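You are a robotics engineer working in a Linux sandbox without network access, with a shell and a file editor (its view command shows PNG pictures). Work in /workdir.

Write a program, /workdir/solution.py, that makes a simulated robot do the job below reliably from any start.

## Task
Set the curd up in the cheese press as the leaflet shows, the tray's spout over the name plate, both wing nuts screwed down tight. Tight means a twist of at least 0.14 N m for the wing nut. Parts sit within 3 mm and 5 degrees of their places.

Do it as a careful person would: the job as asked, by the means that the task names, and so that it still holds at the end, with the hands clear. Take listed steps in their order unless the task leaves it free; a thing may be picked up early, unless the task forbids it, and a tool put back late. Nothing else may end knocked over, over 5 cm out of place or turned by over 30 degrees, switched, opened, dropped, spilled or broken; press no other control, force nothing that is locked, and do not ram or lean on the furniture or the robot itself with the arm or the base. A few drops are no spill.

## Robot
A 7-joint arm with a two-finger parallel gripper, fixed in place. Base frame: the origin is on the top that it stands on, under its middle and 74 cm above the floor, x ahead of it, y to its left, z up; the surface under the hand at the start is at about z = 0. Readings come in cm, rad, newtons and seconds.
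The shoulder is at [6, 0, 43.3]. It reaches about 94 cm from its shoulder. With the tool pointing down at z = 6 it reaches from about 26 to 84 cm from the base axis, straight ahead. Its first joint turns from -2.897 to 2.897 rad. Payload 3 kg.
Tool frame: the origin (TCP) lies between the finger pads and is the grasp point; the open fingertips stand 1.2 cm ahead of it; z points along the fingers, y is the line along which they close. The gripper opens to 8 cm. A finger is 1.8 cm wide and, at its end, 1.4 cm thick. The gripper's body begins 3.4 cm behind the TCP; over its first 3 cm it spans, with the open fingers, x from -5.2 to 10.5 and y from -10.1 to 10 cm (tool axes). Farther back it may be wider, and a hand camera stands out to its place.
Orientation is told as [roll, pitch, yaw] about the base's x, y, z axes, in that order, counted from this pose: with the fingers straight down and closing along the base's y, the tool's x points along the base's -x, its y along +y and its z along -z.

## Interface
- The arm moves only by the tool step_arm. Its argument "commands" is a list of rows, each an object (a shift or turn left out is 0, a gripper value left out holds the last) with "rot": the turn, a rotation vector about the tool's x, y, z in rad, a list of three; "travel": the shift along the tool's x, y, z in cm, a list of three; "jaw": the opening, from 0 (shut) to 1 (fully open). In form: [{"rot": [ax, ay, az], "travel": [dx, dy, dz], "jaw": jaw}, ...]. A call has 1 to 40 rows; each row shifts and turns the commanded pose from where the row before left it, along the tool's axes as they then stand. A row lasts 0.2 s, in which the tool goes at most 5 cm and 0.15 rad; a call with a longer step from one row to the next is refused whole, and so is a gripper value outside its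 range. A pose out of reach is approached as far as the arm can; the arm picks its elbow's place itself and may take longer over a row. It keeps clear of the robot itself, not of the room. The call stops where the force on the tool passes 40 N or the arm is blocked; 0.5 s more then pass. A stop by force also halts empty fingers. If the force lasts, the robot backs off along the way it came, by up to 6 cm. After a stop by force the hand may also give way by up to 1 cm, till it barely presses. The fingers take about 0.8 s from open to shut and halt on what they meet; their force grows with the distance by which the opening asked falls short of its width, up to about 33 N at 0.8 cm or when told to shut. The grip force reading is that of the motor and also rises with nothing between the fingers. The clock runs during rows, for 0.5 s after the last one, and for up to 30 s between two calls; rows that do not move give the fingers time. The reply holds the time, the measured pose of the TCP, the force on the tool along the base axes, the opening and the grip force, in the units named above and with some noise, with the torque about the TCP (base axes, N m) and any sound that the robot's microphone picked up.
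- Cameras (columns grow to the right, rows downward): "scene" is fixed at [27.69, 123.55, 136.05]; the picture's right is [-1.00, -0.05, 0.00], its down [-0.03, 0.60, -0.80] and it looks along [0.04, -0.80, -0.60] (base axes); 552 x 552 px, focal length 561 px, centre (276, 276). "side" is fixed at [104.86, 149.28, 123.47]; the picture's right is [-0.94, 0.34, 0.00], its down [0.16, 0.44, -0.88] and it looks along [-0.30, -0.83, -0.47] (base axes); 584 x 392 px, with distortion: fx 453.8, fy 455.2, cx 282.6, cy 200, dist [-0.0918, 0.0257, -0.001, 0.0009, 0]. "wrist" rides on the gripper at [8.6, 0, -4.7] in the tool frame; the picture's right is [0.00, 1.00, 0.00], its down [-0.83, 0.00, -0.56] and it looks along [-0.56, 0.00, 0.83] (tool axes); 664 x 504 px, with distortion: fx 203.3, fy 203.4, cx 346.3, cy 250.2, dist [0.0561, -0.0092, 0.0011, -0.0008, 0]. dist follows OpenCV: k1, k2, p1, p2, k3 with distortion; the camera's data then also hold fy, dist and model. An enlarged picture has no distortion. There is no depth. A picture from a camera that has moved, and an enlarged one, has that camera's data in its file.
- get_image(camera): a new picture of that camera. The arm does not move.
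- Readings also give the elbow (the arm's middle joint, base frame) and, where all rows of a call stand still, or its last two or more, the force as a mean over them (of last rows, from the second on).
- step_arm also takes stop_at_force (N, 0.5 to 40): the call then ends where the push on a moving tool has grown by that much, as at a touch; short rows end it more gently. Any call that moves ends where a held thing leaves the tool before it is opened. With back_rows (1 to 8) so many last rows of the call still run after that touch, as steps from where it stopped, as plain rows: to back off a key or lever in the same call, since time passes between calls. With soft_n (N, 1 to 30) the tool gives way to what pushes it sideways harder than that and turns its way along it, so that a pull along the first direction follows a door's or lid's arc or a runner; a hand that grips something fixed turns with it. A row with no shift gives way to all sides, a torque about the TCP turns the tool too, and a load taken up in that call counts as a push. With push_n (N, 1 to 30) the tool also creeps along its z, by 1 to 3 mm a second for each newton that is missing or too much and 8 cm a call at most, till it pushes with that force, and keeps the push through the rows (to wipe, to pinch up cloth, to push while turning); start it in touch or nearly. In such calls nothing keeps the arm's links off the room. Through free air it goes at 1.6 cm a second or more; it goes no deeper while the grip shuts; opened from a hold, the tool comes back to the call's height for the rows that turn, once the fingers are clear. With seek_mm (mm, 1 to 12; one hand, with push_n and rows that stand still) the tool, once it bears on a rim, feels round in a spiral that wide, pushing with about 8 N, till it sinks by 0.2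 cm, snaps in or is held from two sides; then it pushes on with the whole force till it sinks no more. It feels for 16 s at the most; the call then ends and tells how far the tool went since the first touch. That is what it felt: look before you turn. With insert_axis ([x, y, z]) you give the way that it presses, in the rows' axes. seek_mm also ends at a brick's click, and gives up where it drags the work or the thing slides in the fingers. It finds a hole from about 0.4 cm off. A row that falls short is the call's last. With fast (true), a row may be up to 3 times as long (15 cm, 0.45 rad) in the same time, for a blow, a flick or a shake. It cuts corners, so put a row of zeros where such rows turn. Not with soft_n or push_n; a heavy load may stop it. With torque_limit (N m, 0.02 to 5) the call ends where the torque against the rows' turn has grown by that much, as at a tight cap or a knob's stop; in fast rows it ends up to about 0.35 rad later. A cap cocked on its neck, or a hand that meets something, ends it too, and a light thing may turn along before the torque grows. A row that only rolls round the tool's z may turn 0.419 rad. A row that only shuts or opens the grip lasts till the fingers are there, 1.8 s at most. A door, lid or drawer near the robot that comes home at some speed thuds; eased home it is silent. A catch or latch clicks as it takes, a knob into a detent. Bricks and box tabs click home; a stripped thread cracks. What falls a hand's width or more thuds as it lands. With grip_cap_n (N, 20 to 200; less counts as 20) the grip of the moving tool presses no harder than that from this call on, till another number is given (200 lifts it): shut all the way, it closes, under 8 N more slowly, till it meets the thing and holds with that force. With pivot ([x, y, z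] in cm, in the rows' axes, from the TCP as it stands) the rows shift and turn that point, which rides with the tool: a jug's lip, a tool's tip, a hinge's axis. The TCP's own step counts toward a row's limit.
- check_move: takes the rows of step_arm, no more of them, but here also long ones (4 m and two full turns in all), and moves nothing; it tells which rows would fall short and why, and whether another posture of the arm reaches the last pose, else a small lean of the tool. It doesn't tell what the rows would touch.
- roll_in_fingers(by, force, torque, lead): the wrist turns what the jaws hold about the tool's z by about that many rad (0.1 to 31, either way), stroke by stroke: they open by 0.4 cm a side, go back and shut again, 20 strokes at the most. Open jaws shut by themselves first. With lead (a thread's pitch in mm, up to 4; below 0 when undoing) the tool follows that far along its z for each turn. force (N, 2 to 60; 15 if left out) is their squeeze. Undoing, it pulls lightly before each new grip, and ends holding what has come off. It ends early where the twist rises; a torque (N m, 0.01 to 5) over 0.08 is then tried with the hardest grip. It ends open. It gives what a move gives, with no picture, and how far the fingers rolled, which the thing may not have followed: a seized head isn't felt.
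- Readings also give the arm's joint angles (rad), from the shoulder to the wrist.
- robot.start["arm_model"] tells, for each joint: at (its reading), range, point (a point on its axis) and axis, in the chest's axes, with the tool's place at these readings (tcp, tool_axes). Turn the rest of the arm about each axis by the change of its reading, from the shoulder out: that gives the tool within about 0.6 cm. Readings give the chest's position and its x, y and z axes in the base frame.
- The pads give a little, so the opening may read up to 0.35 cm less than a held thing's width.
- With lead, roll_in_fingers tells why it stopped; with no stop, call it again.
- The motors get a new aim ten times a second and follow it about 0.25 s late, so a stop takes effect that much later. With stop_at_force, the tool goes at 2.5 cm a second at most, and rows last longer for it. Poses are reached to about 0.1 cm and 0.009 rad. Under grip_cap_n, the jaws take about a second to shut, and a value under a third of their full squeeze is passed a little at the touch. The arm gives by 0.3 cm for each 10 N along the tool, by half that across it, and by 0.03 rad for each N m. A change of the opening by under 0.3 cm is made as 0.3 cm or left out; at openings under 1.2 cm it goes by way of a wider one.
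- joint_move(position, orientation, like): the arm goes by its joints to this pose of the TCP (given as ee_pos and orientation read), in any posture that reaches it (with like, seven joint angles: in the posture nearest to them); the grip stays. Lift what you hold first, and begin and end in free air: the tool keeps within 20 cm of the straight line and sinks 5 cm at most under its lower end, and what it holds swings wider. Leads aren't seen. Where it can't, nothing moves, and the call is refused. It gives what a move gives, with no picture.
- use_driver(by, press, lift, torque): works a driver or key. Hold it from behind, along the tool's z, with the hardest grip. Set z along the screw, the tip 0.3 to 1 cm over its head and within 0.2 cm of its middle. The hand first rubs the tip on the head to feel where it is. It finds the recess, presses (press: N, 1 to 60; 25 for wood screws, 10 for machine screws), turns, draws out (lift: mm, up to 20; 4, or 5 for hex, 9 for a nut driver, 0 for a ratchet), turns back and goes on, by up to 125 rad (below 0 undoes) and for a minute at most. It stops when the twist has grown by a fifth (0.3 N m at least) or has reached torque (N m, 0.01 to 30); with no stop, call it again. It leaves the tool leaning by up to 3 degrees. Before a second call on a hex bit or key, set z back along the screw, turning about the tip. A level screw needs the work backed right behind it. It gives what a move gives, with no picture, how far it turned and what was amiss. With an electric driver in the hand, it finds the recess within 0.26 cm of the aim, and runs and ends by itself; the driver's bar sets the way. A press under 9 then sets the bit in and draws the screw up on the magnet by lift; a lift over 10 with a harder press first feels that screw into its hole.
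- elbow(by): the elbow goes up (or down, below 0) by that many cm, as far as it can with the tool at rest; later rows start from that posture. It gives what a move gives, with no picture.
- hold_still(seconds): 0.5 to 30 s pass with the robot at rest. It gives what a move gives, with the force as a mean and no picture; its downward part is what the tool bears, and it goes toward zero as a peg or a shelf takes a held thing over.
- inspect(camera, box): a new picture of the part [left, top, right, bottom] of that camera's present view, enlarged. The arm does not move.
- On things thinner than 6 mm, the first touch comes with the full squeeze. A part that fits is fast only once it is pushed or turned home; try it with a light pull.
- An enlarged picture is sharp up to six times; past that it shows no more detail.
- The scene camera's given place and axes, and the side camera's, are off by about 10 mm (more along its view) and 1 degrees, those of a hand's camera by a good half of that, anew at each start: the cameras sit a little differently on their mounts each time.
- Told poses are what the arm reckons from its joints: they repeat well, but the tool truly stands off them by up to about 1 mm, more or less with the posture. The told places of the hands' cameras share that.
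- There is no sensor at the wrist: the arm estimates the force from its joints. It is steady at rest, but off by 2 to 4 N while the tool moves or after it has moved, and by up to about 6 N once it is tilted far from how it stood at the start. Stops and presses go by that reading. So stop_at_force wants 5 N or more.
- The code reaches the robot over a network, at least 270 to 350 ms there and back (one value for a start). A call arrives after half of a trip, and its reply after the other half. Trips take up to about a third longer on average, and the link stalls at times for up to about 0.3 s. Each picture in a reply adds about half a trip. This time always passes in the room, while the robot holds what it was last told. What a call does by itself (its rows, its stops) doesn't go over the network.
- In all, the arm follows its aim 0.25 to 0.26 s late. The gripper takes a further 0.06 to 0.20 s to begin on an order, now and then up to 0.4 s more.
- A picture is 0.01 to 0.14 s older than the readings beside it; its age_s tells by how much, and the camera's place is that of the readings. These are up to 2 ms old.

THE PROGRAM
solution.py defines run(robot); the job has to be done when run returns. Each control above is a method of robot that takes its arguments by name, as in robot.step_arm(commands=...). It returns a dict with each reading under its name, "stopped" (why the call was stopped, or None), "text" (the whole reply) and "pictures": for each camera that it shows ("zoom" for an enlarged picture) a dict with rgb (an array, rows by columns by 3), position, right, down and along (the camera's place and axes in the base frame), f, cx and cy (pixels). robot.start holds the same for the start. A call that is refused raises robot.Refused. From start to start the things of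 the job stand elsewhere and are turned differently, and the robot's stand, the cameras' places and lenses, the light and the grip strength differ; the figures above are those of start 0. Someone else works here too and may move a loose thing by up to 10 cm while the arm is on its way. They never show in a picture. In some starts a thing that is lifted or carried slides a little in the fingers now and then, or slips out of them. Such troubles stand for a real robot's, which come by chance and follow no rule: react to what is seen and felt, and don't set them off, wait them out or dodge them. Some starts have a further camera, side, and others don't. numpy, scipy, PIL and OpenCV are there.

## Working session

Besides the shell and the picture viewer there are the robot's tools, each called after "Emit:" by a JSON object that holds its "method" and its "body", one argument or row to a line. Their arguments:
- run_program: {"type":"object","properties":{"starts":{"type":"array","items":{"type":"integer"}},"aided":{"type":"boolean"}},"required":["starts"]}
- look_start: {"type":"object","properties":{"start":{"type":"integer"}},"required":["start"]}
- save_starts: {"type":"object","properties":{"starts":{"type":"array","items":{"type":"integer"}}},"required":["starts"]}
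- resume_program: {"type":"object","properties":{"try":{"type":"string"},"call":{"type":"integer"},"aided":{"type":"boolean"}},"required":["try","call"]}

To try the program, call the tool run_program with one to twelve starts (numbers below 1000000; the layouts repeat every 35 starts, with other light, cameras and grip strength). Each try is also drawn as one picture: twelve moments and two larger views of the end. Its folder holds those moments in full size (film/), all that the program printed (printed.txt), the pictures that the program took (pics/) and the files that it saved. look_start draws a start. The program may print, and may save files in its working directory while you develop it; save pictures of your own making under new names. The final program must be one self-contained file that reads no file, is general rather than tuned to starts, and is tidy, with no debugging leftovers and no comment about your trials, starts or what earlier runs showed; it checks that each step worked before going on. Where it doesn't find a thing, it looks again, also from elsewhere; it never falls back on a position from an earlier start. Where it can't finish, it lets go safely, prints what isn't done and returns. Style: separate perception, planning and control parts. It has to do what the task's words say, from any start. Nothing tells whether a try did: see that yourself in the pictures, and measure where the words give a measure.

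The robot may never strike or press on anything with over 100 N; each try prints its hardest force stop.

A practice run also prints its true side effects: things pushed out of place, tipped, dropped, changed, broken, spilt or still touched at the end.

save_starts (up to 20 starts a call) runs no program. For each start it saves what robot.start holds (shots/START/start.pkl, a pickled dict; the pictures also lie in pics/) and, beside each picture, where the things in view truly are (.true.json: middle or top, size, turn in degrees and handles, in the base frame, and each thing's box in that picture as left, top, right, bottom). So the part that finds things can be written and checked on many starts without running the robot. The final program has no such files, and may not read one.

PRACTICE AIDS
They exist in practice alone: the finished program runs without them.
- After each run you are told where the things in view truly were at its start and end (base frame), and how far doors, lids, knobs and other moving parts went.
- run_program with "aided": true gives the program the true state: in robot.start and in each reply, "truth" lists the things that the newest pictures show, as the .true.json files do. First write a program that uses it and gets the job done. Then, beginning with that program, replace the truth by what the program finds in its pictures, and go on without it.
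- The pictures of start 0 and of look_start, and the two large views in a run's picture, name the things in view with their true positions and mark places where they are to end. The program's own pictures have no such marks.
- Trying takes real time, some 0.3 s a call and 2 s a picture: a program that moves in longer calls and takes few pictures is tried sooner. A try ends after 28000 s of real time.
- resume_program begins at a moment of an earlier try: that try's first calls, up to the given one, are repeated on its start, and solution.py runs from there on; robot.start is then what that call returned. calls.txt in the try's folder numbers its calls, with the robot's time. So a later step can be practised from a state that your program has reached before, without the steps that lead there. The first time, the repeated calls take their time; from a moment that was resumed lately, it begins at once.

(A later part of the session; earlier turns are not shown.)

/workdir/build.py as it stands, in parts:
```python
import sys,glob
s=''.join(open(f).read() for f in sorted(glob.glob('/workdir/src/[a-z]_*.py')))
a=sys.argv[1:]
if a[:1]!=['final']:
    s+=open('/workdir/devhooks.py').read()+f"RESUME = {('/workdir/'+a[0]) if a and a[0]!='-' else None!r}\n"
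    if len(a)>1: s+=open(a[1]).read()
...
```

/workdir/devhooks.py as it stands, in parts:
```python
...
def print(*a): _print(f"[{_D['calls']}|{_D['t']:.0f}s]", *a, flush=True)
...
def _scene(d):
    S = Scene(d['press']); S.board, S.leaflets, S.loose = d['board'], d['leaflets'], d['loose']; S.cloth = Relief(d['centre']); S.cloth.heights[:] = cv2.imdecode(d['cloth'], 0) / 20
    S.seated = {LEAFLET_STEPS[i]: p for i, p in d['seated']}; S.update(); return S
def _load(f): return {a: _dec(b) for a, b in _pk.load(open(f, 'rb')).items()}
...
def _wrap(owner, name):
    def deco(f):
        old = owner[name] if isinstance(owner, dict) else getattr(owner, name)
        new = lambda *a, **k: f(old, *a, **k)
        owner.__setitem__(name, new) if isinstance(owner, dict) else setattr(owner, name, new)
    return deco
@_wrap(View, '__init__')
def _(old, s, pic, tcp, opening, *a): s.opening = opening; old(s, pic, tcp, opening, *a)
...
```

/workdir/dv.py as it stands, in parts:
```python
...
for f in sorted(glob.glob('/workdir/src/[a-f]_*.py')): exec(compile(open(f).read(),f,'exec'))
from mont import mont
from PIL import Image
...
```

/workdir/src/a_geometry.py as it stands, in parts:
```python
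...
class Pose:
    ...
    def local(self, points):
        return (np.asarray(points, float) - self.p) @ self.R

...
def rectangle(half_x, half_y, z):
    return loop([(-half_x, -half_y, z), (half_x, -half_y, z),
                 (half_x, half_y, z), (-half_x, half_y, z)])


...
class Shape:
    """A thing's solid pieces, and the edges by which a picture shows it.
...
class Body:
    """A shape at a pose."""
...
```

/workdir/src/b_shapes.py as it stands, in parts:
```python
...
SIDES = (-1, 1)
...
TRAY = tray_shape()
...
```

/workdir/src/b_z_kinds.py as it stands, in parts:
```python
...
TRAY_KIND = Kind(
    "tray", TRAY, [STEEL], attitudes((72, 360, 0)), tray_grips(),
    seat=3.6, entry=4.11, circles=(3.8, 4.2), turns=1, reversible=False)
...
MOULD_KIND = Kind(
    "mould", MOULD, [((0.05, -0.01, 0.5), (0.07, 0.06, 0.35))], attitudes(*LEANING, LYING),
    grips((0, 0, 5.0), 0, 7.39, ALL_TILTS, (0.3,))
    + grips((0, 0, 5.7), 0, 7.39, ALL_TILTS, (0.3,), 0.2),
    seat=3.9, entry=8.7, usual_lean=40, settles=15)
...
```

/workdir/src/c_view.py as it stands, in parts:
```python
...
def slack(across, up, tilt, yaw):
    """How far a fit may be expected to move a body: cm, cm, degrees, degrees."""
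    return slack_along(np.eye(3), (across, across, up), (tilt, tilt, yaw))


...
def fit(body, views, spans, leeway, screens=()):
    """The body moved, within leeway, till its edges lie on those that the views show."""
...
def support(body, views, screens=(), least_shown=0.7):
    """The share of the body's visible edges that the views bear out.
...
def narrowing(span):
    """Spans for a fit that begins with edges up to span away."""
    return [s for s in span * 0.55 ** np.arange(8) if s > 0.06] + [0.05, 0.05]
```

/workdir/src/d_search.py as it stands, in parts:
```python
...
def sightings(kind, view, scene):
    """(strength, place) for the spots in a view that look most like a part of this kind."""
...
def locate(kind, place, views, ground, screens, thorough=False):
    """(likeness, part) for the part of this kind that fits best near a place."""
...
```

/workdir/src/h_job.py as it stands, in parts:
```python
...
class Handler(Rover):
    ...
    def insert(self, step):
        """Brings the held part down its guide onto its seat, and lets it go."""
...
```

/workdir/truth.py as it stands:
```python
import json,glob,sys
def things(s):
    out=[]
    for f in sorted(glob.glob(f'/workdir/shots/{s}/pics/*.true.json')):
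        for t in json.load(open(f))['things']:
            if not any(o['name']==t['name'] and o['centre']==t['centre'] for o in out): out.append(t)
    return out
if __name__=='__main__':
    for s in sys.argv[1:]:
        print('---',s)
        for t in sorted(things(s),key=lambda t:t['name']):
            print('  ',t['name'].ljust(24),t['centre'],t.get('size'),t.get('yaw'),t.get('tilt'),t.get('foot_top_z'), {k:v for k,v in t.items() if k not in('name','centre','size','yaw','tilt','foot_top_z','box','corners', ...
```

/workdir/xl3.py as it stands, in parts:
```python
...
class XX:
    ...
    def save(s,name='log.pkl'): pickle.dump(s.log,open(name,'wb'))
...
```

View /workdir/runs/010_start6/film.png

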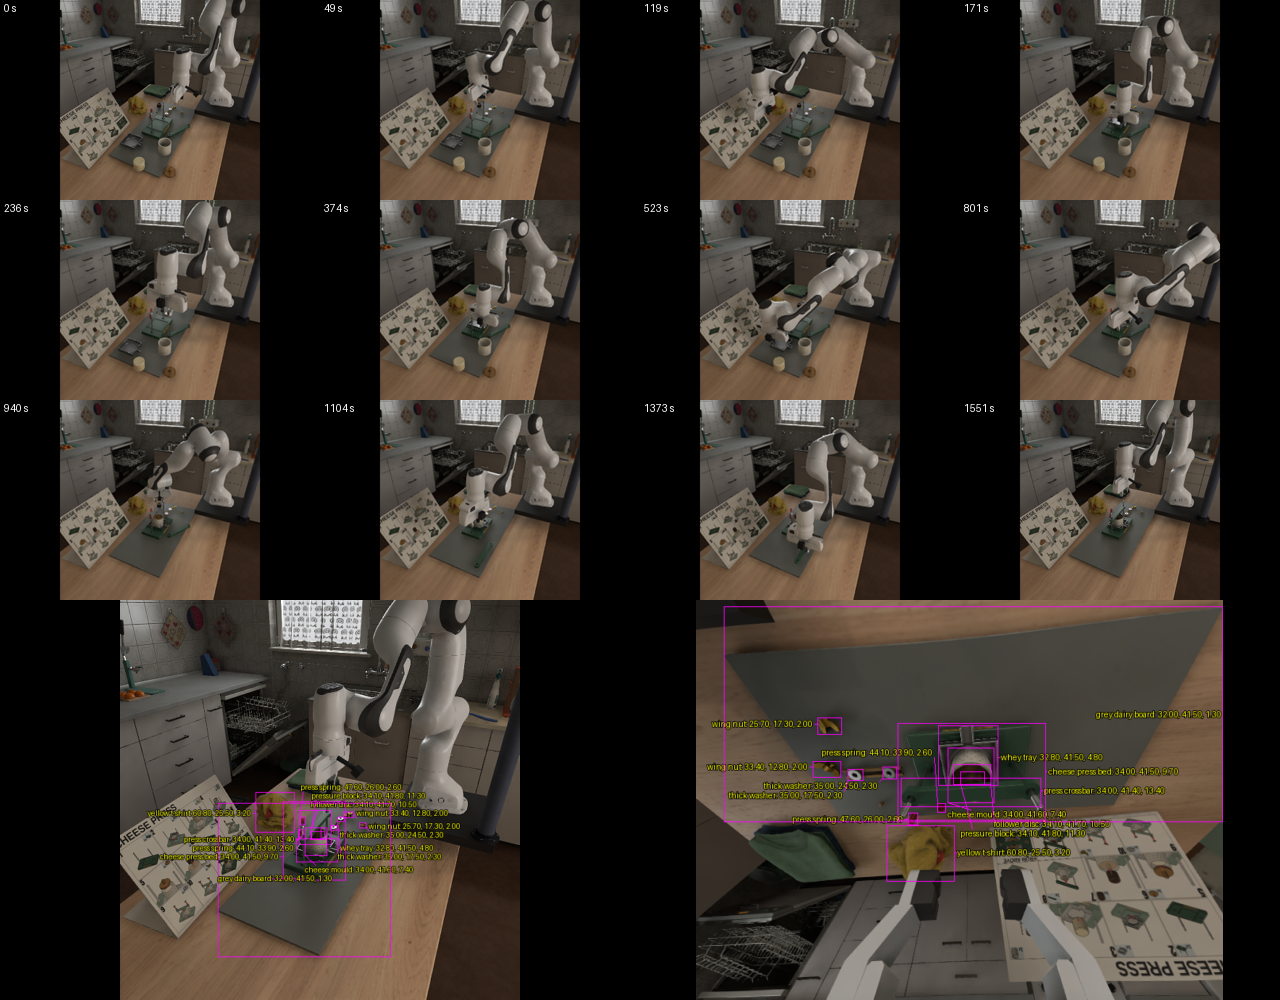

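```bash
cd /workdir && ls -la --time-style=full-iso runs/010_start0 | awk '{print $7,$9}' | sort | sed -n '2,4p;$p'; ls -la --time-style=full-iso runs/010_start6 | awk '{print $7,$9}' | sort | sed -n '2,4p;$p'; du -sh runs/010*; df -h /workdir | tail -1; cut -c1-170 runs/010_start6/printed.txt | sed 's/stopped in row.*lies on the ro//; s/; the commanded pose is now the measured one//' | awk 'NR>135' | grep -v "SURVEY\|check every" | head -100
```

```text
00:00:00.000000000 calls.txt
00:00:00.000000000 film.png
13:24:25.498305548 ..
14:03:36.566391478 .
00:00:00.000000000 calls.txt
00:00:00.000000000 film.png
13:24:25.311736739 solution.py
13:55:16.498373201 .
201M	runs/010_start0
177M	runs/010_start6
/dev/vda        252G  2.4G   79G   3% /
[350|696s]      STOP stopped in row 1: the held thing left the tool [33.95, 41.46, 11.64] [-0.3, 0.4, 0.9]
[350|696s] curd: the hand met something
[352|704s]   hand 0.10 d [-0.04  0.01  0.75] rot [ 0.1 13.5 -0. ] w 5.51
[352|704s] While putting a part aside: the part is not seen in the fingers
[369|751s] press [33.99 41.61  0.04] -89.52 0.64
[373|760s]  exam curd at [0.19 0.15 6.44] axis [0.   0.01 1.  ] [0.79, 0.47]
[373|760s]   plan seat=True 0.3+0.1 tilt 0>0 lean 0 grip [0.  0.  3.9] w 5.8 cpu 0
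[380|774s]      STOP stopped in row 2: the held thing left the tool [34.23, 41.42, 7.98] [-0.6, -2.4, -0.3]
[382|776s]   hand 0.74 d [-0.05 -0.02  0.27] rot [-0.3  0.4  0. ] w 5.64
[384|780s]   hand 0.76 d [0.02 0.01 0.29] rot [-0.   0.1  0. ] w 5.62
[384|780s]   seat shift [ 0.03  0.03 -0.  ]
[386|782s]   hand 0.78 d [0.05 0.   0.08] rot [ 0.   0.1 -0. ] w 5.64
[386|782s]   seat shift [ 0.03 -0.04  0.  ]
[389|788s]   lower True [0.01 0.03 0.19] drop 0.04 F [0.  0.9 3.5]
[395|797s]   seat check curd: 0.80 off [-0.09  0.05  0.17] tilt 0.4
[395|797s] STEP mould 0 cpu 141
[400|812s]  exam mould at [-17.18 -12.74   4.43] axis [-0. -0.  1.] [0.41, 0.8]
[400|812s]   plan seat=True 0.1+0.2 tilt 0>0 lean 0 grip [0.  0.  5.3] w 7.4 cpu 0
[410|834s]   hand 0.79 d [ 0.03 -0.01  0.01] rot [-0.4  0.   0. ] w 7.25
[412|839s]   hand 0.78 d [ 0.01 -0.   -0.01] rot [ 0.1  0.1 -0. ] w 7.25
[412|839s]   seat shift [0.04 0.   0.  ]
[420|852s]   lower True [0.04 0.09 0.17] drop 0.04 F [-1.6  0.6  2.4]
[426|862s]   seat check mould: 0.68 off [-0.01  0.02  0.2 ] tilt 0.3
[426|862s] STEP follower 0 cpu 144
[430|873s]  exam follower at [-28.64 -21.21   1.46] axis [-0.  0.  1.] [0.77, 0.72]
[430|873s]   plan seat=True 0.1+1.1 tilt 0>0 lean 0 grip [0.  0.  2.5] w 1.6 cpu 1
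[440|893s]   hand 0.92 d [ 0.02 -0.02  0.02] rot [-0.  -0.1  0. ] w 1.59
[442|899s]   hand 0.87 d [ 0. -0.  0.] rot [-0.1  0.1  0. ] w 1.59
[442|899s]   seat shift [0.   0.19 0.  ]
[450|911s]   lower True [0.01 0.03 0.17] drop 0.04 F [ 0.1 -1.2  0.6]
[456|920s]   seat check follower: 0.82 off [-0.06  0.24  0.19] tilt 0.1
[456|920s] STEP block 0 cpu 149
[460|928s]  exam block at [25.36 11.35  2.61] axis [-0.  0.  1.] [0.85, 0.75]
[460|928s]   plan seat=True 0.1+0.5 tilt 0>0 lean 0 grip [0.  0.  2.2] w 3.8 cpu 1
[470|950s]   hand 0.93 d [-0.02 -0.01  0.07] rot [-0.2 -0.2 -0. ] w 3.72
[472|955s]   hand 0.85 d [-0.01 -0.01  0.01] rot [ 0.   0.3 -0. ] w 3.72
[472|955s]   seat shift [0.15 0.31 0.  ]
[474|957s]   hand 0.87 d [-0.  0.  0.] rot [-0. -0.  0.] w 3.72
[474|957s]   seat shift [0.14 0.28 0.  ]
[482|970s]   lower True [ 0.   -0.03  0.17] drop 0.04 F [-1.3  0.3  0.9]
[488|979s]   seat check block: 0.79 off [0.11 0.29 0.1 ] tilt 0.4
[488|979s] STEP crossbar 0 cpu 153
[492|986s]  exam crossbar at [  3.06 -14.61   1.87] axis [-0.  0.  1.] [0.6, 0.7]
[492|986s]   plan seat=True 0.7+0.2 tilt 0>0 lean 0 grip [0.  0.  1.7] w 2.4 cpu 0
[505|1016s]   hand 0.53 d [ 0.01 -0.01  0.17] rot [-0.1 -0.7 -0.1] w 2.39
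[507|1024s]   hand 0.58 d [ 0.03 -0.01 -0.  ] rot [-0.2  0.5 -0.4] w 2.39
[507|1024s]   seat shift [ 0.12  0.   -0.  ]
[513|1033s]      STOP  [34.14, 41.62, 19.9] [-1.5, 1.4, -2.5
[513|1033s]   lower False [-0.05 -0.    5.49] drop 0.04 F [-1.5  1.4 -2.5]
[515|1034s]   hand 0.59 d [ 0.02 -0.   -0.02] rot [ 0.1 -0.3  0. ] w 2.39
[515|1034s]   seat shift [ 0.02  0.   -0.  ]
[518|1042s]      STOP  [34.15, 41.68, 18.35] [-0.5, 0.8, -1.
[518|1042s]   lower False [-0.05  0.03  3.96] drop 0.04 F [-0.5  0.8 -1.9]
[520|1043s]   hand 0.38 d [ 0.03  0.   -0.02] rot [-0.2 10.6 -0.3] w 2.39
[520|1043s] crossbar: the seat is not seen where it was
[522|1048s]   hand 0.54 d [-0.02  0.    0.01] rot [ 0.3 -0.6  0.2] w 2.39
[543|1094s] press [34.04 41.54  0.01] -89.64 0.66
[547|1104s]  exam crossbar at [-20.14 -13.87   1.63] axis [-0.    0.01  1.  ] [0.6, 0.74]
[547|1104s]   plan seat=True 0.9+0.2 tilt 0>0 lean 0 grip [0.  0.  1.7] w 2.4 cpu 0
[558|1122s]   hand 0.59 d [ 0.02 -0.02 -0.01] rot [-0.2 -0.3 -0.4] w 2.39
[560|1127s]   hand 0.60 d [ 0.   -0.   -0.02] rot [-0.  -0.2  0.1] w 2.39
[560|1127s] crossbar: the seat is not seen where it was
[562|1131s]   hand 0.58 d [0.   0.   0.02] rot [ 0.   0.2 -0.1] w 2.39
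[583|1173s] press [34.08 41.54  0.02] -89.49 0.53
[587|1183s]  exam crossbar at [-20.16 -13.89   1.65] axis [-0.    0.01  1.  ] [0.61, 0.76]
[587|1183s]   plan seat=True 0.8+0.2 tilt 0>0 lean 0 grip [0.  0.  1.7] w 2.4 cpu 0
[597|1200s]   hand 0.57 d [-0.09 -0.02  0.03] rot [-0.1 -0.  -0.4] w 2.39
[599|1204s]   hand 0.59 d [-0.02 -0.   -0.03] rot [-0.1 -0.3  0.1] w 2.39
[599|1204s] crossbar: the seat is not seen where it was
[601|1209s]   hand 0.59 d [-0.01  0.01 -0.01] rot [ 0.1 -0.2 -0.1] w 2.39
[622|1260s] press [34.   41.49 -0.04] -89.75 0.67
[626|1270s]  exam crossbar at [-20.15 -13.97   1.48] axis [-0.01  0.02  1.  ] [0.6, 0.77]
[626|1270s]   plan seat=True 2.9+0.2 tilt 1>0 lean 0 grip [0.  0.  1.7] w 2.4 cpu 0
[635|1286s]   hand 0.51 d [ 0.01 -0.05 -0.06] rot [-0.3  0.9 -0. ] w 2.39
[637|1291s]   hand 0.53 d [-0.   -0.01 -0.02] rot [-0.  -0.2  0.1] w 2.39
[637|1291s] crossbar: the seat is not seen where it was
[639|1296s]   hand 0.56 d [0.   0.   0.02] rot [ 0.1  0.2 -0.1] w 2.39
[660|1337s] press [34.01 41.52 -0.05] -89.67 0.69
[664|1347s]  exam crossbar at [-20.25 -13.9    1.63] axis [-0.    0.01  1.  ] [0.63, 0.72]
[664|1347s]   plan seat=True 1.0+0.2 tilt 1>0 lean 0 grip [0.  0.  1.7] w 2.4 cpu 0
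[673|1364s]   hand 0.59 d [-0.04 -0.02  0.  ] rot [-0.2 -0.2 -0.2] w 2.39
[675|1368s]   hand 0.58 d [-0.   -0.   -0.03] rot [-0.1 -0.3  0.1] w 2.39
[675|1368s] crossbar: the seat is not seen where it was
[677|1373s]   hand 0.57 d [-0.    0.01  0.  ] rot [ 0.1 -0.1 -0.2] w 2.39
[698|1418s] press [34.02 41.51 -0.06] -89.68 0.69
[702|1428s]  exam crossbar at [-20.2  -13.86   1.61] axis [-0.01  0.01  1.  ] [0.62, 0.73]
[702|1428s]   plan seat=True 1.1+0.2 tilt 1>0 lean 0 grip [0.  0.  1.7] w 2.4 cpu 0
[712|1446s]   hand 0.57 d [-0.06 -0.02  0.02] rot [-0.1 -0.2 -0.3] w 2.39
[714|1450s]   hand 0.60 d [-0.01 -0.01 -0.03] rot [ 0.  -0.3  0.1] w 2.39
[714|1450s] crossbar: the seat is not seen where it was
[716|1455s]   hand 0.58 d [-0.    0.01  0.01] rot [ 0.1 -0.  -0.2] w 2.39
[737|1499s] press [34.06 41.44 -0.05] -89.67 0.64
[741|1508s]  exam crossbar at [-20.33 -13.85   1.78] axis [-0.01 -0.01  1.  ] [0.55, 0.71]
[741|1508s]   plan seat=True 0.7+0.2 tilt 0>0 lean 0 grip [0.  0.  1.7] w 2.4 cpu 0
[750|1522s]   hand 0.59 d [ 0.02 -0.02  0.11] rot [-0.3 -0.1 -0.5] w 2.39
[752|1527s]   hand 0.57 d [-0.01 -0.01  0.01] rot [ 0.2 -0.1  0. ] w 2.39
[752|1527s]   seat shift [-0.  0.  0.]
[759|1540s]      STOP  [34.09, 41.49, 14.44] [-2.0, 1.1, -0.
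[759|1540s]   lower True [0.06 0.06 0.17] drop -0.05 F [-2.   1.1 -0.3]
[765|1550s]   seat check crossbar: 0.67 off [-0.07  0.03  0.28] tilt 1.3
```

```bash
cd /workdir && sed -n '52,72p' runs/010_start6/calls.txt | cut -c1-260; python3 truth.py 6 | head -8; python3 truth.py 0 | head -8
```

```text
52 130.0 s check_move
53 130.3 s inspect
54 133.2 s step_arm
55 135.1 s step_arm
56 136.7 s step_arm
57 138.6 s step_arm
58 138.9 s inspect
59 144.0 s step_arm
60 144.5 s inspect
61 147.0 s step_arm
62 148.0 s step_arm
63 149.1 s step_arm
64 150.1 s step_arm
65 152.2 s step_arm
66 153.7 s step_arm
67 154.1 s inspect
68 156.5 s step_arm
69 157.6 s step_arm
70 159.8 s step_arm
71 161.2 s step_arm
72 161.7 s inspect
--- 6
   cheese mould             [21.1, 58.6, 4.5] [7.4, 7.4, 6.6] -78.0 0 [1.2, 7.8] {}
   cheese press bed         [34.0, 41.5, 9.7] [22.0, 13.0, 17.1] -90.0 0 [1.2, 18.3] {}
   drained curd             [28.1, 74.9, 3.6] [5.8, 5.8, 4.8] -171.0 0 [1.2, 6.0] {}
   follower disc            [12.7, 70.0, 1.6] [6.2, 6.2, 3.2] 108.0 0 [0.0, 3.2] {}
   grey dairy board         [32.0, 41.5, 1.3] [68.0, 32.0, 2.5] -90.0 0 [0.0, 2.5] {}
   press crossbar           [19.5, 38.4, 1.9] [19.8, 2.8, 1.4] -117.0 0 [1.2, 2.6] {}
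   press spring             [44.1, 33.9, 2.6] [1.6, 1.6, 2.8] 124.0 0 [1.2, 4.0] {}
--- 0
   cheese mould             [50.8, 20.9, 4.5] [7.4, 7.4, 6.6] 159.0 0 [1.2, 7.8] {}
   cheese press bed         [49.9, 1.8, 9.7] [22.0, 13.0, 17.1] -135.0 0 [1.2, 18.3] {}
   cheese press leaflet     [86.8, 2.8, 13.3] [42.0, 19.3, 26.5] -135.0 0 [0.0, 26.5] {}
   drained curd             [76.2, 19.4, 3.6] [5.8, 5.8, 4.8] -150.0 0 [1.2, 6.0] {}
   follower disc            [58.8, 37.9, 2.5] [6.2, 6.2, 3.2] -91.0 19 [-0.5, 5.4] {}
   grey dairy board         [48.4, 3.2, 1.3] [68.0, 32.0, 2.5] -135.0 0 [0.0, 2.5] {}
   press crossbar           [37.5, 12.7, 1.9] [19.8, 2.8, 1.4] -82.0 0 [1.2, 2.6] {}
```

```bash
cd /workdir && cat mont.py && cd runs/010_start6 && ls ov_* | tr '\n' ' ' | cut -c1-1500; python3 - <<'E'
import sys; sys.path.insert(0,'/workdir')
from PIL import Image
import glob
fs=[glob.glob(f'ov_{n:04d}_*')[-1] for n in (60,298,395,442,472,507,560,765) if glob.glob(f'ov_{n:04d}_*')]
print(fs)
W=Image.new('RGB',(4*400,2*304))
for i,f in enumerate(fs): W.paste(Image.open(f).resize((400,304)),(i%4*400,i//4*304))
W.save('/tmp/m.png')
E
```

```text
import sys,glob
from PIL import Image, ImageDraw
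def mont(ims,out='/tmp/a.png',cols=3,w=None,labels=None):
    ims=[Image.open(i).convert('RGB') if isinstance(i,str) else Image.fromarray(i) for i in ims]
    if w:
        ims=[i.resize((w,int(i.height*w/i.width)),Image.LANCZOS) for i in ims]
    cw=max(i.width for i in ims); ch=max(i.height for i in ims)
    W=Image.new('RGB',(cols*cw,ch*((len(ims)+cols-1)//cols)))
    for k,i in enumerate(ims):
        W.paste(i,(cw*(k%cols),ch*(k//cols)))
        if labels: ImageDraw.Draw(W).text((cw*(k%cols)+3,ch*(k//cols)+3),str(labels[k]),fill=(255,255,0))
    W.save(out)
if __name__=='__main__':
    fs=sorted(sum([glob.glob(a) for a in sys.argv[3:]],[]))
    mont(fs,cols=int(sys.argv[1]),w=int(sys.argv[2]) or None,labels=[f.split('/')[-1] for f in fs])
ov_0028_1_exam.jpg ov_0049_2_exam.jpg ov_0058_3_hand.jpg ov_0060_4_hand.jpg ov_0067_5_hand.jpg ov_0072_6_hand.jpg ov_0079_7_hand.jpg ov_0087_8_hand.jpg ov_0095_9_hand.jpg ov_0103_0_hand.jpg ov_0107_1_hand.jpg ov_0109_2_hand.jpg ov_0115_3_hand.jpg ov_0140_4_exam.jpg ov_0149_5_hand.jpg ov_0151_6_hand.jpg ov_0159_7_hand.jpg ov_0167_8_hand.jpg ov_0175_9_hand.jpg ov_0181_0_hand.jpg ov_0187_1_hand.jpg ov_0192_2_hand.jpg ov_0200_3_hand.jpg ov_0202_4_hand.jpg ov_0209_5_hand.jpg ov_0234_6_exam.jpg ov_0259_7_exam.jpg ov_0268_8_hand.jpg ov_0270_9_hand.jpg ov_0278_0_hand.jpg ov_0286_1_hand.jpg ov_0298_2_seated.jpg ov_0302_3_exam.jpg ov_0312_4_hand.jpg ov_0314_5_hand.jpg ov_0337_6_exam.jpg ov_0347_7_hand.jpg ov_0349_8_hand.jpg ov_0352_9_hand.jpg ov_0373_0_exam.jpg ov_0382_1_hand.jpg ov_0384_2_hand.jpg ov_0386_3_hand.jpg ov_0395_4_seated.jpg ov_0400_5_exam.jpg ov_0410_6_hand.jpg ov_0412_7_hand.jpg ov_0426_8_seated.jpg ov_0430_9_exam.jpg ov_0440_0_hand.jpg ov_0442_1_hand.jpg ov_0442_2_guide.jpg ov_0456_3_seated.jpg ov_0460_4_exam.jpg ov_0470_5_hand.jpg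 ov_0472_6_hand.jpg ov_0472_7_guide.jpg ov_0474_8_hand.jpg ov_0474_9_guide.jpg ov_0488_0_seated.jpg ov_0492_1_exam.jpg ov_0505_2_hand.jpg ov_0507_3_hand.jpg ov_0515_4_hand.jpg ov_0520_5_hand.jpg ov_0522_6_hand.jpg ov_0547_7_exam.jpg ov_0558_8_hand.jpg ov_0560_9_hand.jpg ov_0562_0_hand.jpg ov_0587_1_exam.jpg ov_0597_2_hand.jpg ov_0599_3_hand.jpg ov_0601_4_hand.jpg ov_0626_5_exam.jpg ov_0635_6_hand.jpg ov_0637_7_hand.jpg ov_0639_8_hand.jpg ov_06
['ov_0060_4_hand.jpg', 'ov_0298_2_seated.jpg', 'ov_0395_4_seated.jpg', 'ov_0442_1_hand.jpg', 'ov_0472_7_guide.jpg', 'ov_0507_3_hand.jpg', 'ov_0560_9_hand.jpg']
```

View /tmp/m.png

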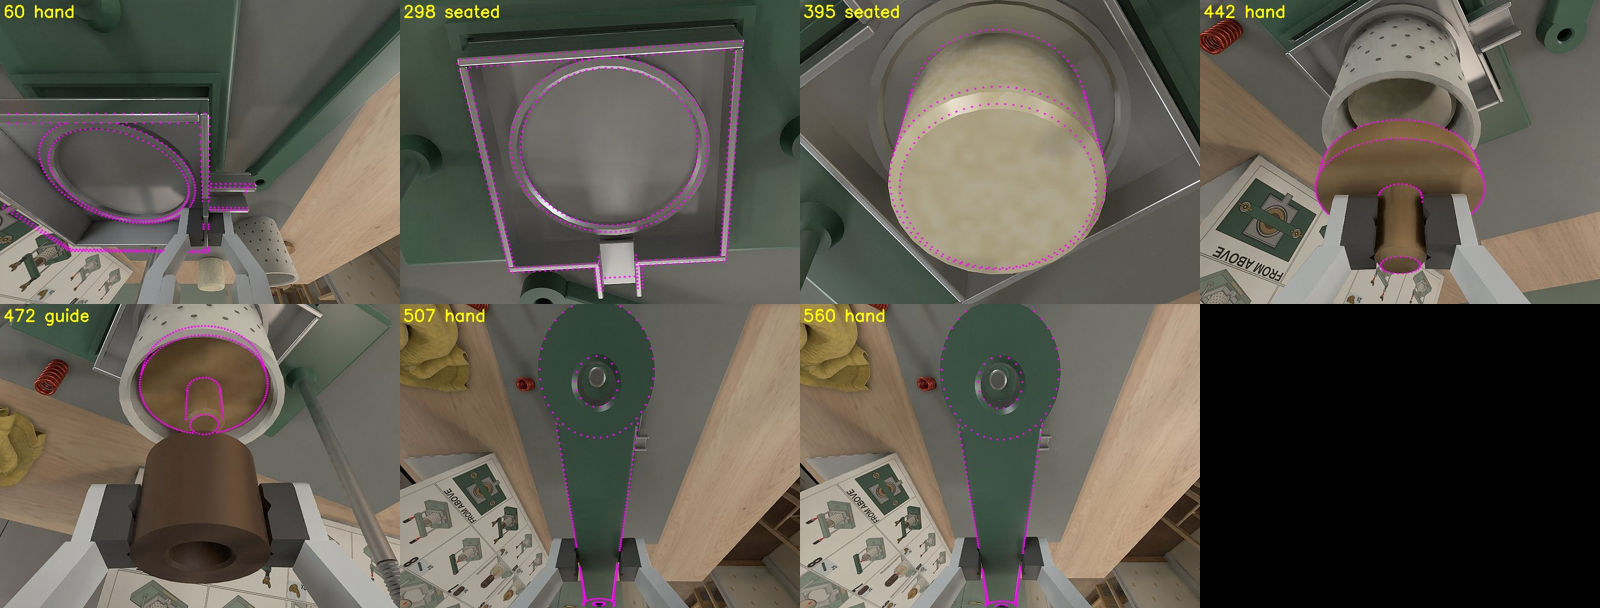

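```bash
cd /workdir && cat > dl.py <<'E'
# offline: full source + dev loaders
import sys,glob,time,pickle
for f in sorted(glob.glob('/workdir/src/[a-z]_*.py')): exec(compile(open(f).read(),f,'exec'))
_h=open('/workdir/devhooks.py').read(); _p=print
exec(_h[:_h.index('@_wrap(View')]); print=_p
_d=open('/workdir/dv.py').read(); exec(_d[_d.index('from mont'):])
E
cat > t13.py <<'E'
exec(open('/workdir/dl.py').read())
groups={'outer':dict(lines=rectangle(5,5,2.2)),'inner':dict(lines=rectangle(4.72,4.72,2.2)),'r38':dict(rings=[(3.8,.6,0,0)]),'r42':dict(rings=[(4.2,.6,0,0)]),
 'lip':dict(lines=[((s*w,-5,1.3),(s*w,-7.4,1.3)) for s in SIDES for w in (.9,1.15)])}
for f in sorted(glob.glob('runs/010_start*/exam_*.pkl'))+['runs/010_start6/check_298.pkl','runs/010_start0/check_76.pkl']:
    d=_load(f); p=d['part']
    if p.kind is not TRAY_KIND: continue
    V=d['views']; p=fit(p,V,narrowing(.25),slack(1,.3,3,10)); o=[]
    for n,g in groups.items():
        b=Body(Shape(TRAY.solids,step=.2,**g),p.pose); b=fit(b,V,[.15,.1,.06,.05],slack(.3,1,.01,.1)); o.append(f"{n} {b.pose.p[2]:.2f} ({support(b,V):.2f})")
    print(f[9:], round(p.pose.p[2],2), *o)
d=_load('runs/010_start6/survey_20.pkl'); S=_scene(d); V=d['views']
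for p in S.loose[:3]: print(p.kind.name,S.press.pose.local(p.middle),p.pose.axis)
m=S.loose[2]
for pl in [m.middle,np.array([21.1,58.6,4.5])]:
    sc,p=locate(MOULD_KIND,pl,V,S.ground,S.screens); print(sc,p.middle,p.pose.axis)
print([(round(float(a),2),S.press.pose.local(b).round()) for v in V for a,b in sightings(MOULD_KIND,v,S)])
E
OMP_NUM_THREADS=1 python3 t13.py
```

```text
start0/exam_28.pkl 1.01 outer 1.01 (0.80) inner 0.97 (0.77) r38 1.03 (0.72) r42 1.21 (0.45) lip 1.06 (0.42)
start0/exam_53.pkl 1.06 outer 1.07 (0.79) inner 1.00 (0.76) r38 1.06 (0.71) r42 1.20 (0.41) lip 1.08 (0.39)
start6/exam_140.pkl 1.06 outer 1.05 (0.61) inner 1.06 (0.70) r38 1.13 (0.71) r42 0.98 (0.58) lip 1.03 (0.52)
start6/exam_234.pkl 0.84 outer 0.78 (0.73) inner 0.84 (0.61) r38 0.83 (0.62) r42 0.94 (0.40) lip 0.82 (0.53)
start6/exam_259.pkl 1.09 outer 1.08 (0.72) inner 1.16 (0.76) r38 1.08 (0.69) r42 0.94 (0.49) lip 1.06 (0.47)
start6/exam_28.pkl 1.05 outer 1.07 (0.73) inner 1.04 (0.72) r38 1.02 (0.61) r42 0.95 (0.41) lip 0.64 (0.75)
start6/exam_49.pkl 1.05 outer 1.05 (0.59) inner 1.04 (0.70) r38 1.06 (0.68) r42 0.95 (0.56) lip 1.00 (0.56)
start6/check_298.pkl 3.76 outer 3.73 (0.58) inner 3.75 (0.68) r38 3.75 (0.58) r42 3.78 (0.53) lip 3.69 (0.40)
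start0/check_76.pkl 3.67 outer 3.59 (0.78) inner 3.72 (0.71) r38 3.66 (0.73) r42 3.74 (0.45) lip 3.66 (0.61)
tray [-19.83   7.19   2.16] [ 0.01 -0.01  1.  ]
curd [-33.23  -5.38   3.62] [-0. -0.  1.]
mould [-20.59   8.04   4.88] [-0.11  0.22  0.97]
0.3755646137778832 [41.39 62.75  4.45] [0.09 0.02 1.  ]
0.5614743889627146 [21.25 58.73  4.5 ] [ 0. -0.  1.]
[(0.18, array([-13., -11.,   5.])), (0.18, array([-31., -14.,   5.])), (0.17, array([-21., -15.,   5.])), (0.12, array([ -7., -15.,   5.])), (0.17, array([-16., -10.,   5.])), (0.17, array([-21., -12.,   5.])), (0.15, array([-27.,  -8.,   5.])), (0.11, array([-31.,  10.,   5.])), (0.26, array([-16.,   6.,   5.])), (0.21, array([12., -8.,  4.])), (0.14, array([-10.,  11.,   5.])), (0.11, array([-1., 12.,  4.])), (0.21, array([ 4., 11.,  4.])), (0.13, array([20., -2.,  4.])), (0.13, array([14., 10.,  4.])), (0.09, array([20., 12.,  4.])), (0.2, array([ 8., -9.,  4.])), (0.17, array([ 16., -14.,   4.])), (0.13, array([16.,  3.,  4.])), (0.1, array([17., -4.,  4.])), (0.32, array([-17.,   6.,   5.])), (0.29, array([-14., -14.,   5.])), (0.28, array([-21., -16.,   5.])), (0.2, array([-20.,  -9.,   5.]))]
```

```bash
cd /workdir && ls runs | tr '\n' ' '; grep -l "roll_in_fingers" runs/00*/calls.txt; for d in $(grep -l "roll_in_fingers" runs/00*/calls.txt | xargs -n1 dirname); do echo == $d; tail -32 $d/printed.txt | cut -c1-250; done | tail -60
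```

```text
003_start4 004_start4 005_start4 006_start0 007_start0 008_start0 008_start14 008_start17 008_start3 009_start1 009_start12 009_start13 009_start15 009_start16 009_start17 009_start2 009_start20 009_start29 009_start32 009_start7 009_start9 010_start0 010_start6 runs/006_start0/calls.txt
runs/007_start0/calls.txt
ft_torque: [0.0, 0.08, 0.08]
width: 0.0
gripper_force: 18.6
joint angles: [-1.538, -1.388, 1.674, 2.651, 1.578, 1.361, -1.829]
elbow: [13.2, 31.5, 48.21]
chest position: [0.01, -0.0, 43.31]
chest axes: [[1.0, 0.0, 0.0], [0.0, 1.0, 0.0], [0.0, 0.0, 1.0]]
fingers rolled: 0.0
strokes: 0
stopped: the jaws are shut, and hold nothing
[]
time: 35.2
ee_pos: [43.83, -4.26, 19.49]
orientation: [-0.002, -0.003, 0.789]
contact_force: [-0.1, 0.1, -0.7]
mean force: [-0.07, 0.1, -0.55]
ft_torque: [0.0, 0.03, 0.08]
width: 0.0
gripper_force: 18.6
joint angles: [-1.538, -1.388, 1.674, 2.651, 1.578, 1.361, -1.829]
elbow: [13.2, 31.5, 48.21]
chest position: [0.01, -0.0, 43.31]
chest axes: [[1.0, 0.0, 0.0], [0.0, 1.0, 0.0], [0.0, 0.0, 1.0]]
fingers rolled: 0.0
strokes: 0
stopped: the jaws are shut, and hold nothing
[]
== runs/007_start0
jaw 0 1.61 33.7 [-0.4, 0.4, -1.5] None
go [ 25.45 -10.6    5.2 ] err [ 0.02 -0.06  0.04  0.21 -0.21  0.06]  [0.5, -1.4, -0.8] 1.61 q [ 0.31  0.63 -0.39  2.74  2.27  0.3  -3.08]
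   plan [-0.11  0.01 -0.    2.79 -0.    0.34 -0.9 ] [0.] 29.32242580191556
go [43.84 -4.24 20.8 ] err [ 0.11  0.07 -0.12 -0.21  0.5  -0.04]  [-0.6, -1.0, -0.1] 1.61 q [ 0.86  0.03 -0.96  2.78  0.06  0.35 -0.93]
go [43.84 -4.24 20.8 ] err [-0.02 -0.1  -0.02  0.    0.57 -0.04]  [-0.9, -0.9, -0.4] 1.61 q [ 0.86  0.02 -0.97  2.79  0.04  0.35 -0.92]
go [43.84 -4.24 18.8 ] err [ 0.04  0.11  0.89  0.28 -0.42 -0.04] stopped in row 10: the force on the tool changed by as much  [0.7, 3.1, -5.9] 1.51 q [ 0.84  0.08 -0.9   2.78  0.22  0.31 -1.05]
time: 23.6
ee_pos: [43.88, -4.13, 19.69]
orientation: [-0.001, -0.005, 0.785]
contact_force: [0.7, 3.1, -5.9]
ft_torque: [0.24, -0.02, 0.06]
width: 1.51
gripper_force: 33.0
joint angles: [0.843, 0.082, -0.902, 2.782, 0.222, 0.311, -1.052]
elbow: [16.0, 1.41, 74.4]
joints allow a turn about the tool's z of: [3.84, -2.618]
chest position: [0.01, -0.0, 43.31]
chest axes: [[1.0, 0.0, -0.0001], [0.0, 1.0, 0.0], [0.0001, 0.0, 1.0]]
stopped in row 10: the force on the tool changed by as much as was asked; the commanded pose now lies on the row's line, as far along as the tool got
jaw 4 4.03 0.0 [-0.2, -1.0, 0.0] None
{'stopped': None, 'time': 94.1, 'ee_pos': [43.54, -4.05, 19.66], 'contact_force': [-1.6, 0.3, -0.1], 'ft_torque': [0.11, -0.26, 0.04], 'width': 4.54, 'fingers rolled': 16.057, 'strokes': 6} 229, -1.276, 2.756, 0.649, 0.396, 2.073]
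elbow: [16.1, 7.12, 73.5]
chest position: [0.01, -0.0, 43.31]
chest axes: [[1.0, 0.0, 0.0], [0.0, 1.0, 0.0], [0.0, 0.0, 1.0]]
fingers rolled: 16.057
strokes: 6
{'stopped': None, 'time': 156.7, 'ee_pos': [43.45, -4.12, 19.61], 'contact_force': [-0.7, -0.1, -1.1], 'ft_torque': [0.05, 0.04, 0.0], 'width': 4.51, 'fingers rolled': 12.566, 'strokes': 5} 229, -1.272, 2.756, 0.644, 0.4, 2.072]
elbow: [16.22, 6.99, 73.48]
chest position: [0.01, -0.0, 43.31]
chest axes: [[1.0, 0.0, 0.0], [0.0, 1.0, 0.0], [0.0, 0.0, 1.0]]
fingers rolled: 12.566
strokes: 5
```

```bash
cd /workdir && tail -22 runs/007_start0/solution.py | cut -c1-260; ls runs/007_start0/pics | tail -5; python3 mont.py 3 500 $(ls runs/007_start0/pics/*.png | tail -3)
```

```text
import sys; sys.path.insert(0,'/workdir')
from xl2 import *
def run(robot):
    x=XX(robot)
    B=Pose([49.85,1.77,0],turn(Z*-135*DEG))
    nut=B([26,-8.5,1.2]); R=tool_axes(45*DEG)
    x.jaw(4); x.arch(Pose(nut+[0,0,6],R),26); x.zoom('a',nut,5); x.line(Pose(nut+[0,0,6],R))
    x.line(Pose(nut+[0,0,1.45],R),stop_at_force=8); x.zoom('a',nut+[0,0,1],5)
    x.jaw(0); x.line(Pose(nut+[0,0,4],R),step=1); x.zoom('a',x.T.p,5)
    post=B([8.5,0,18.3])
    x.arch(Pose(post+[0,0,2.5],R),24); x.line(Pose(post+[0,0,2.5],R),still=2); x.zoom('a',x.T.p-[0,0,1],5)
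    x.line(Pose(post+[0,0,0.5],R),step=.15,stop_at_force=6,v=True); x.zoom('a',x.T.p-[0,0,1],5)
    x.jaw(4); x.zoom('a',x.T.p-[0,0,1],5)
    x.upd(robot.hold_still(seconds=2)); x.zoom('a',x.T.p-[0,0,1],5)
    for i in range(2):
        r=x.upd(robot.roll_in_fingers(by=31,force=20,torque=.18,lead=1.25)); print({k:v for k,v in r.items() if k in('time','ee_pos','width','fingers rolled','strokes','stopped','contact_force','ft_torque')},r['text'][-200:]); x.zoom('a',x.T.p-[0,0,1],5)
    x.save()
022_zoom.png
025_zoom.json
025_zoom.png
028_zoom.json
028_zoom.png
```

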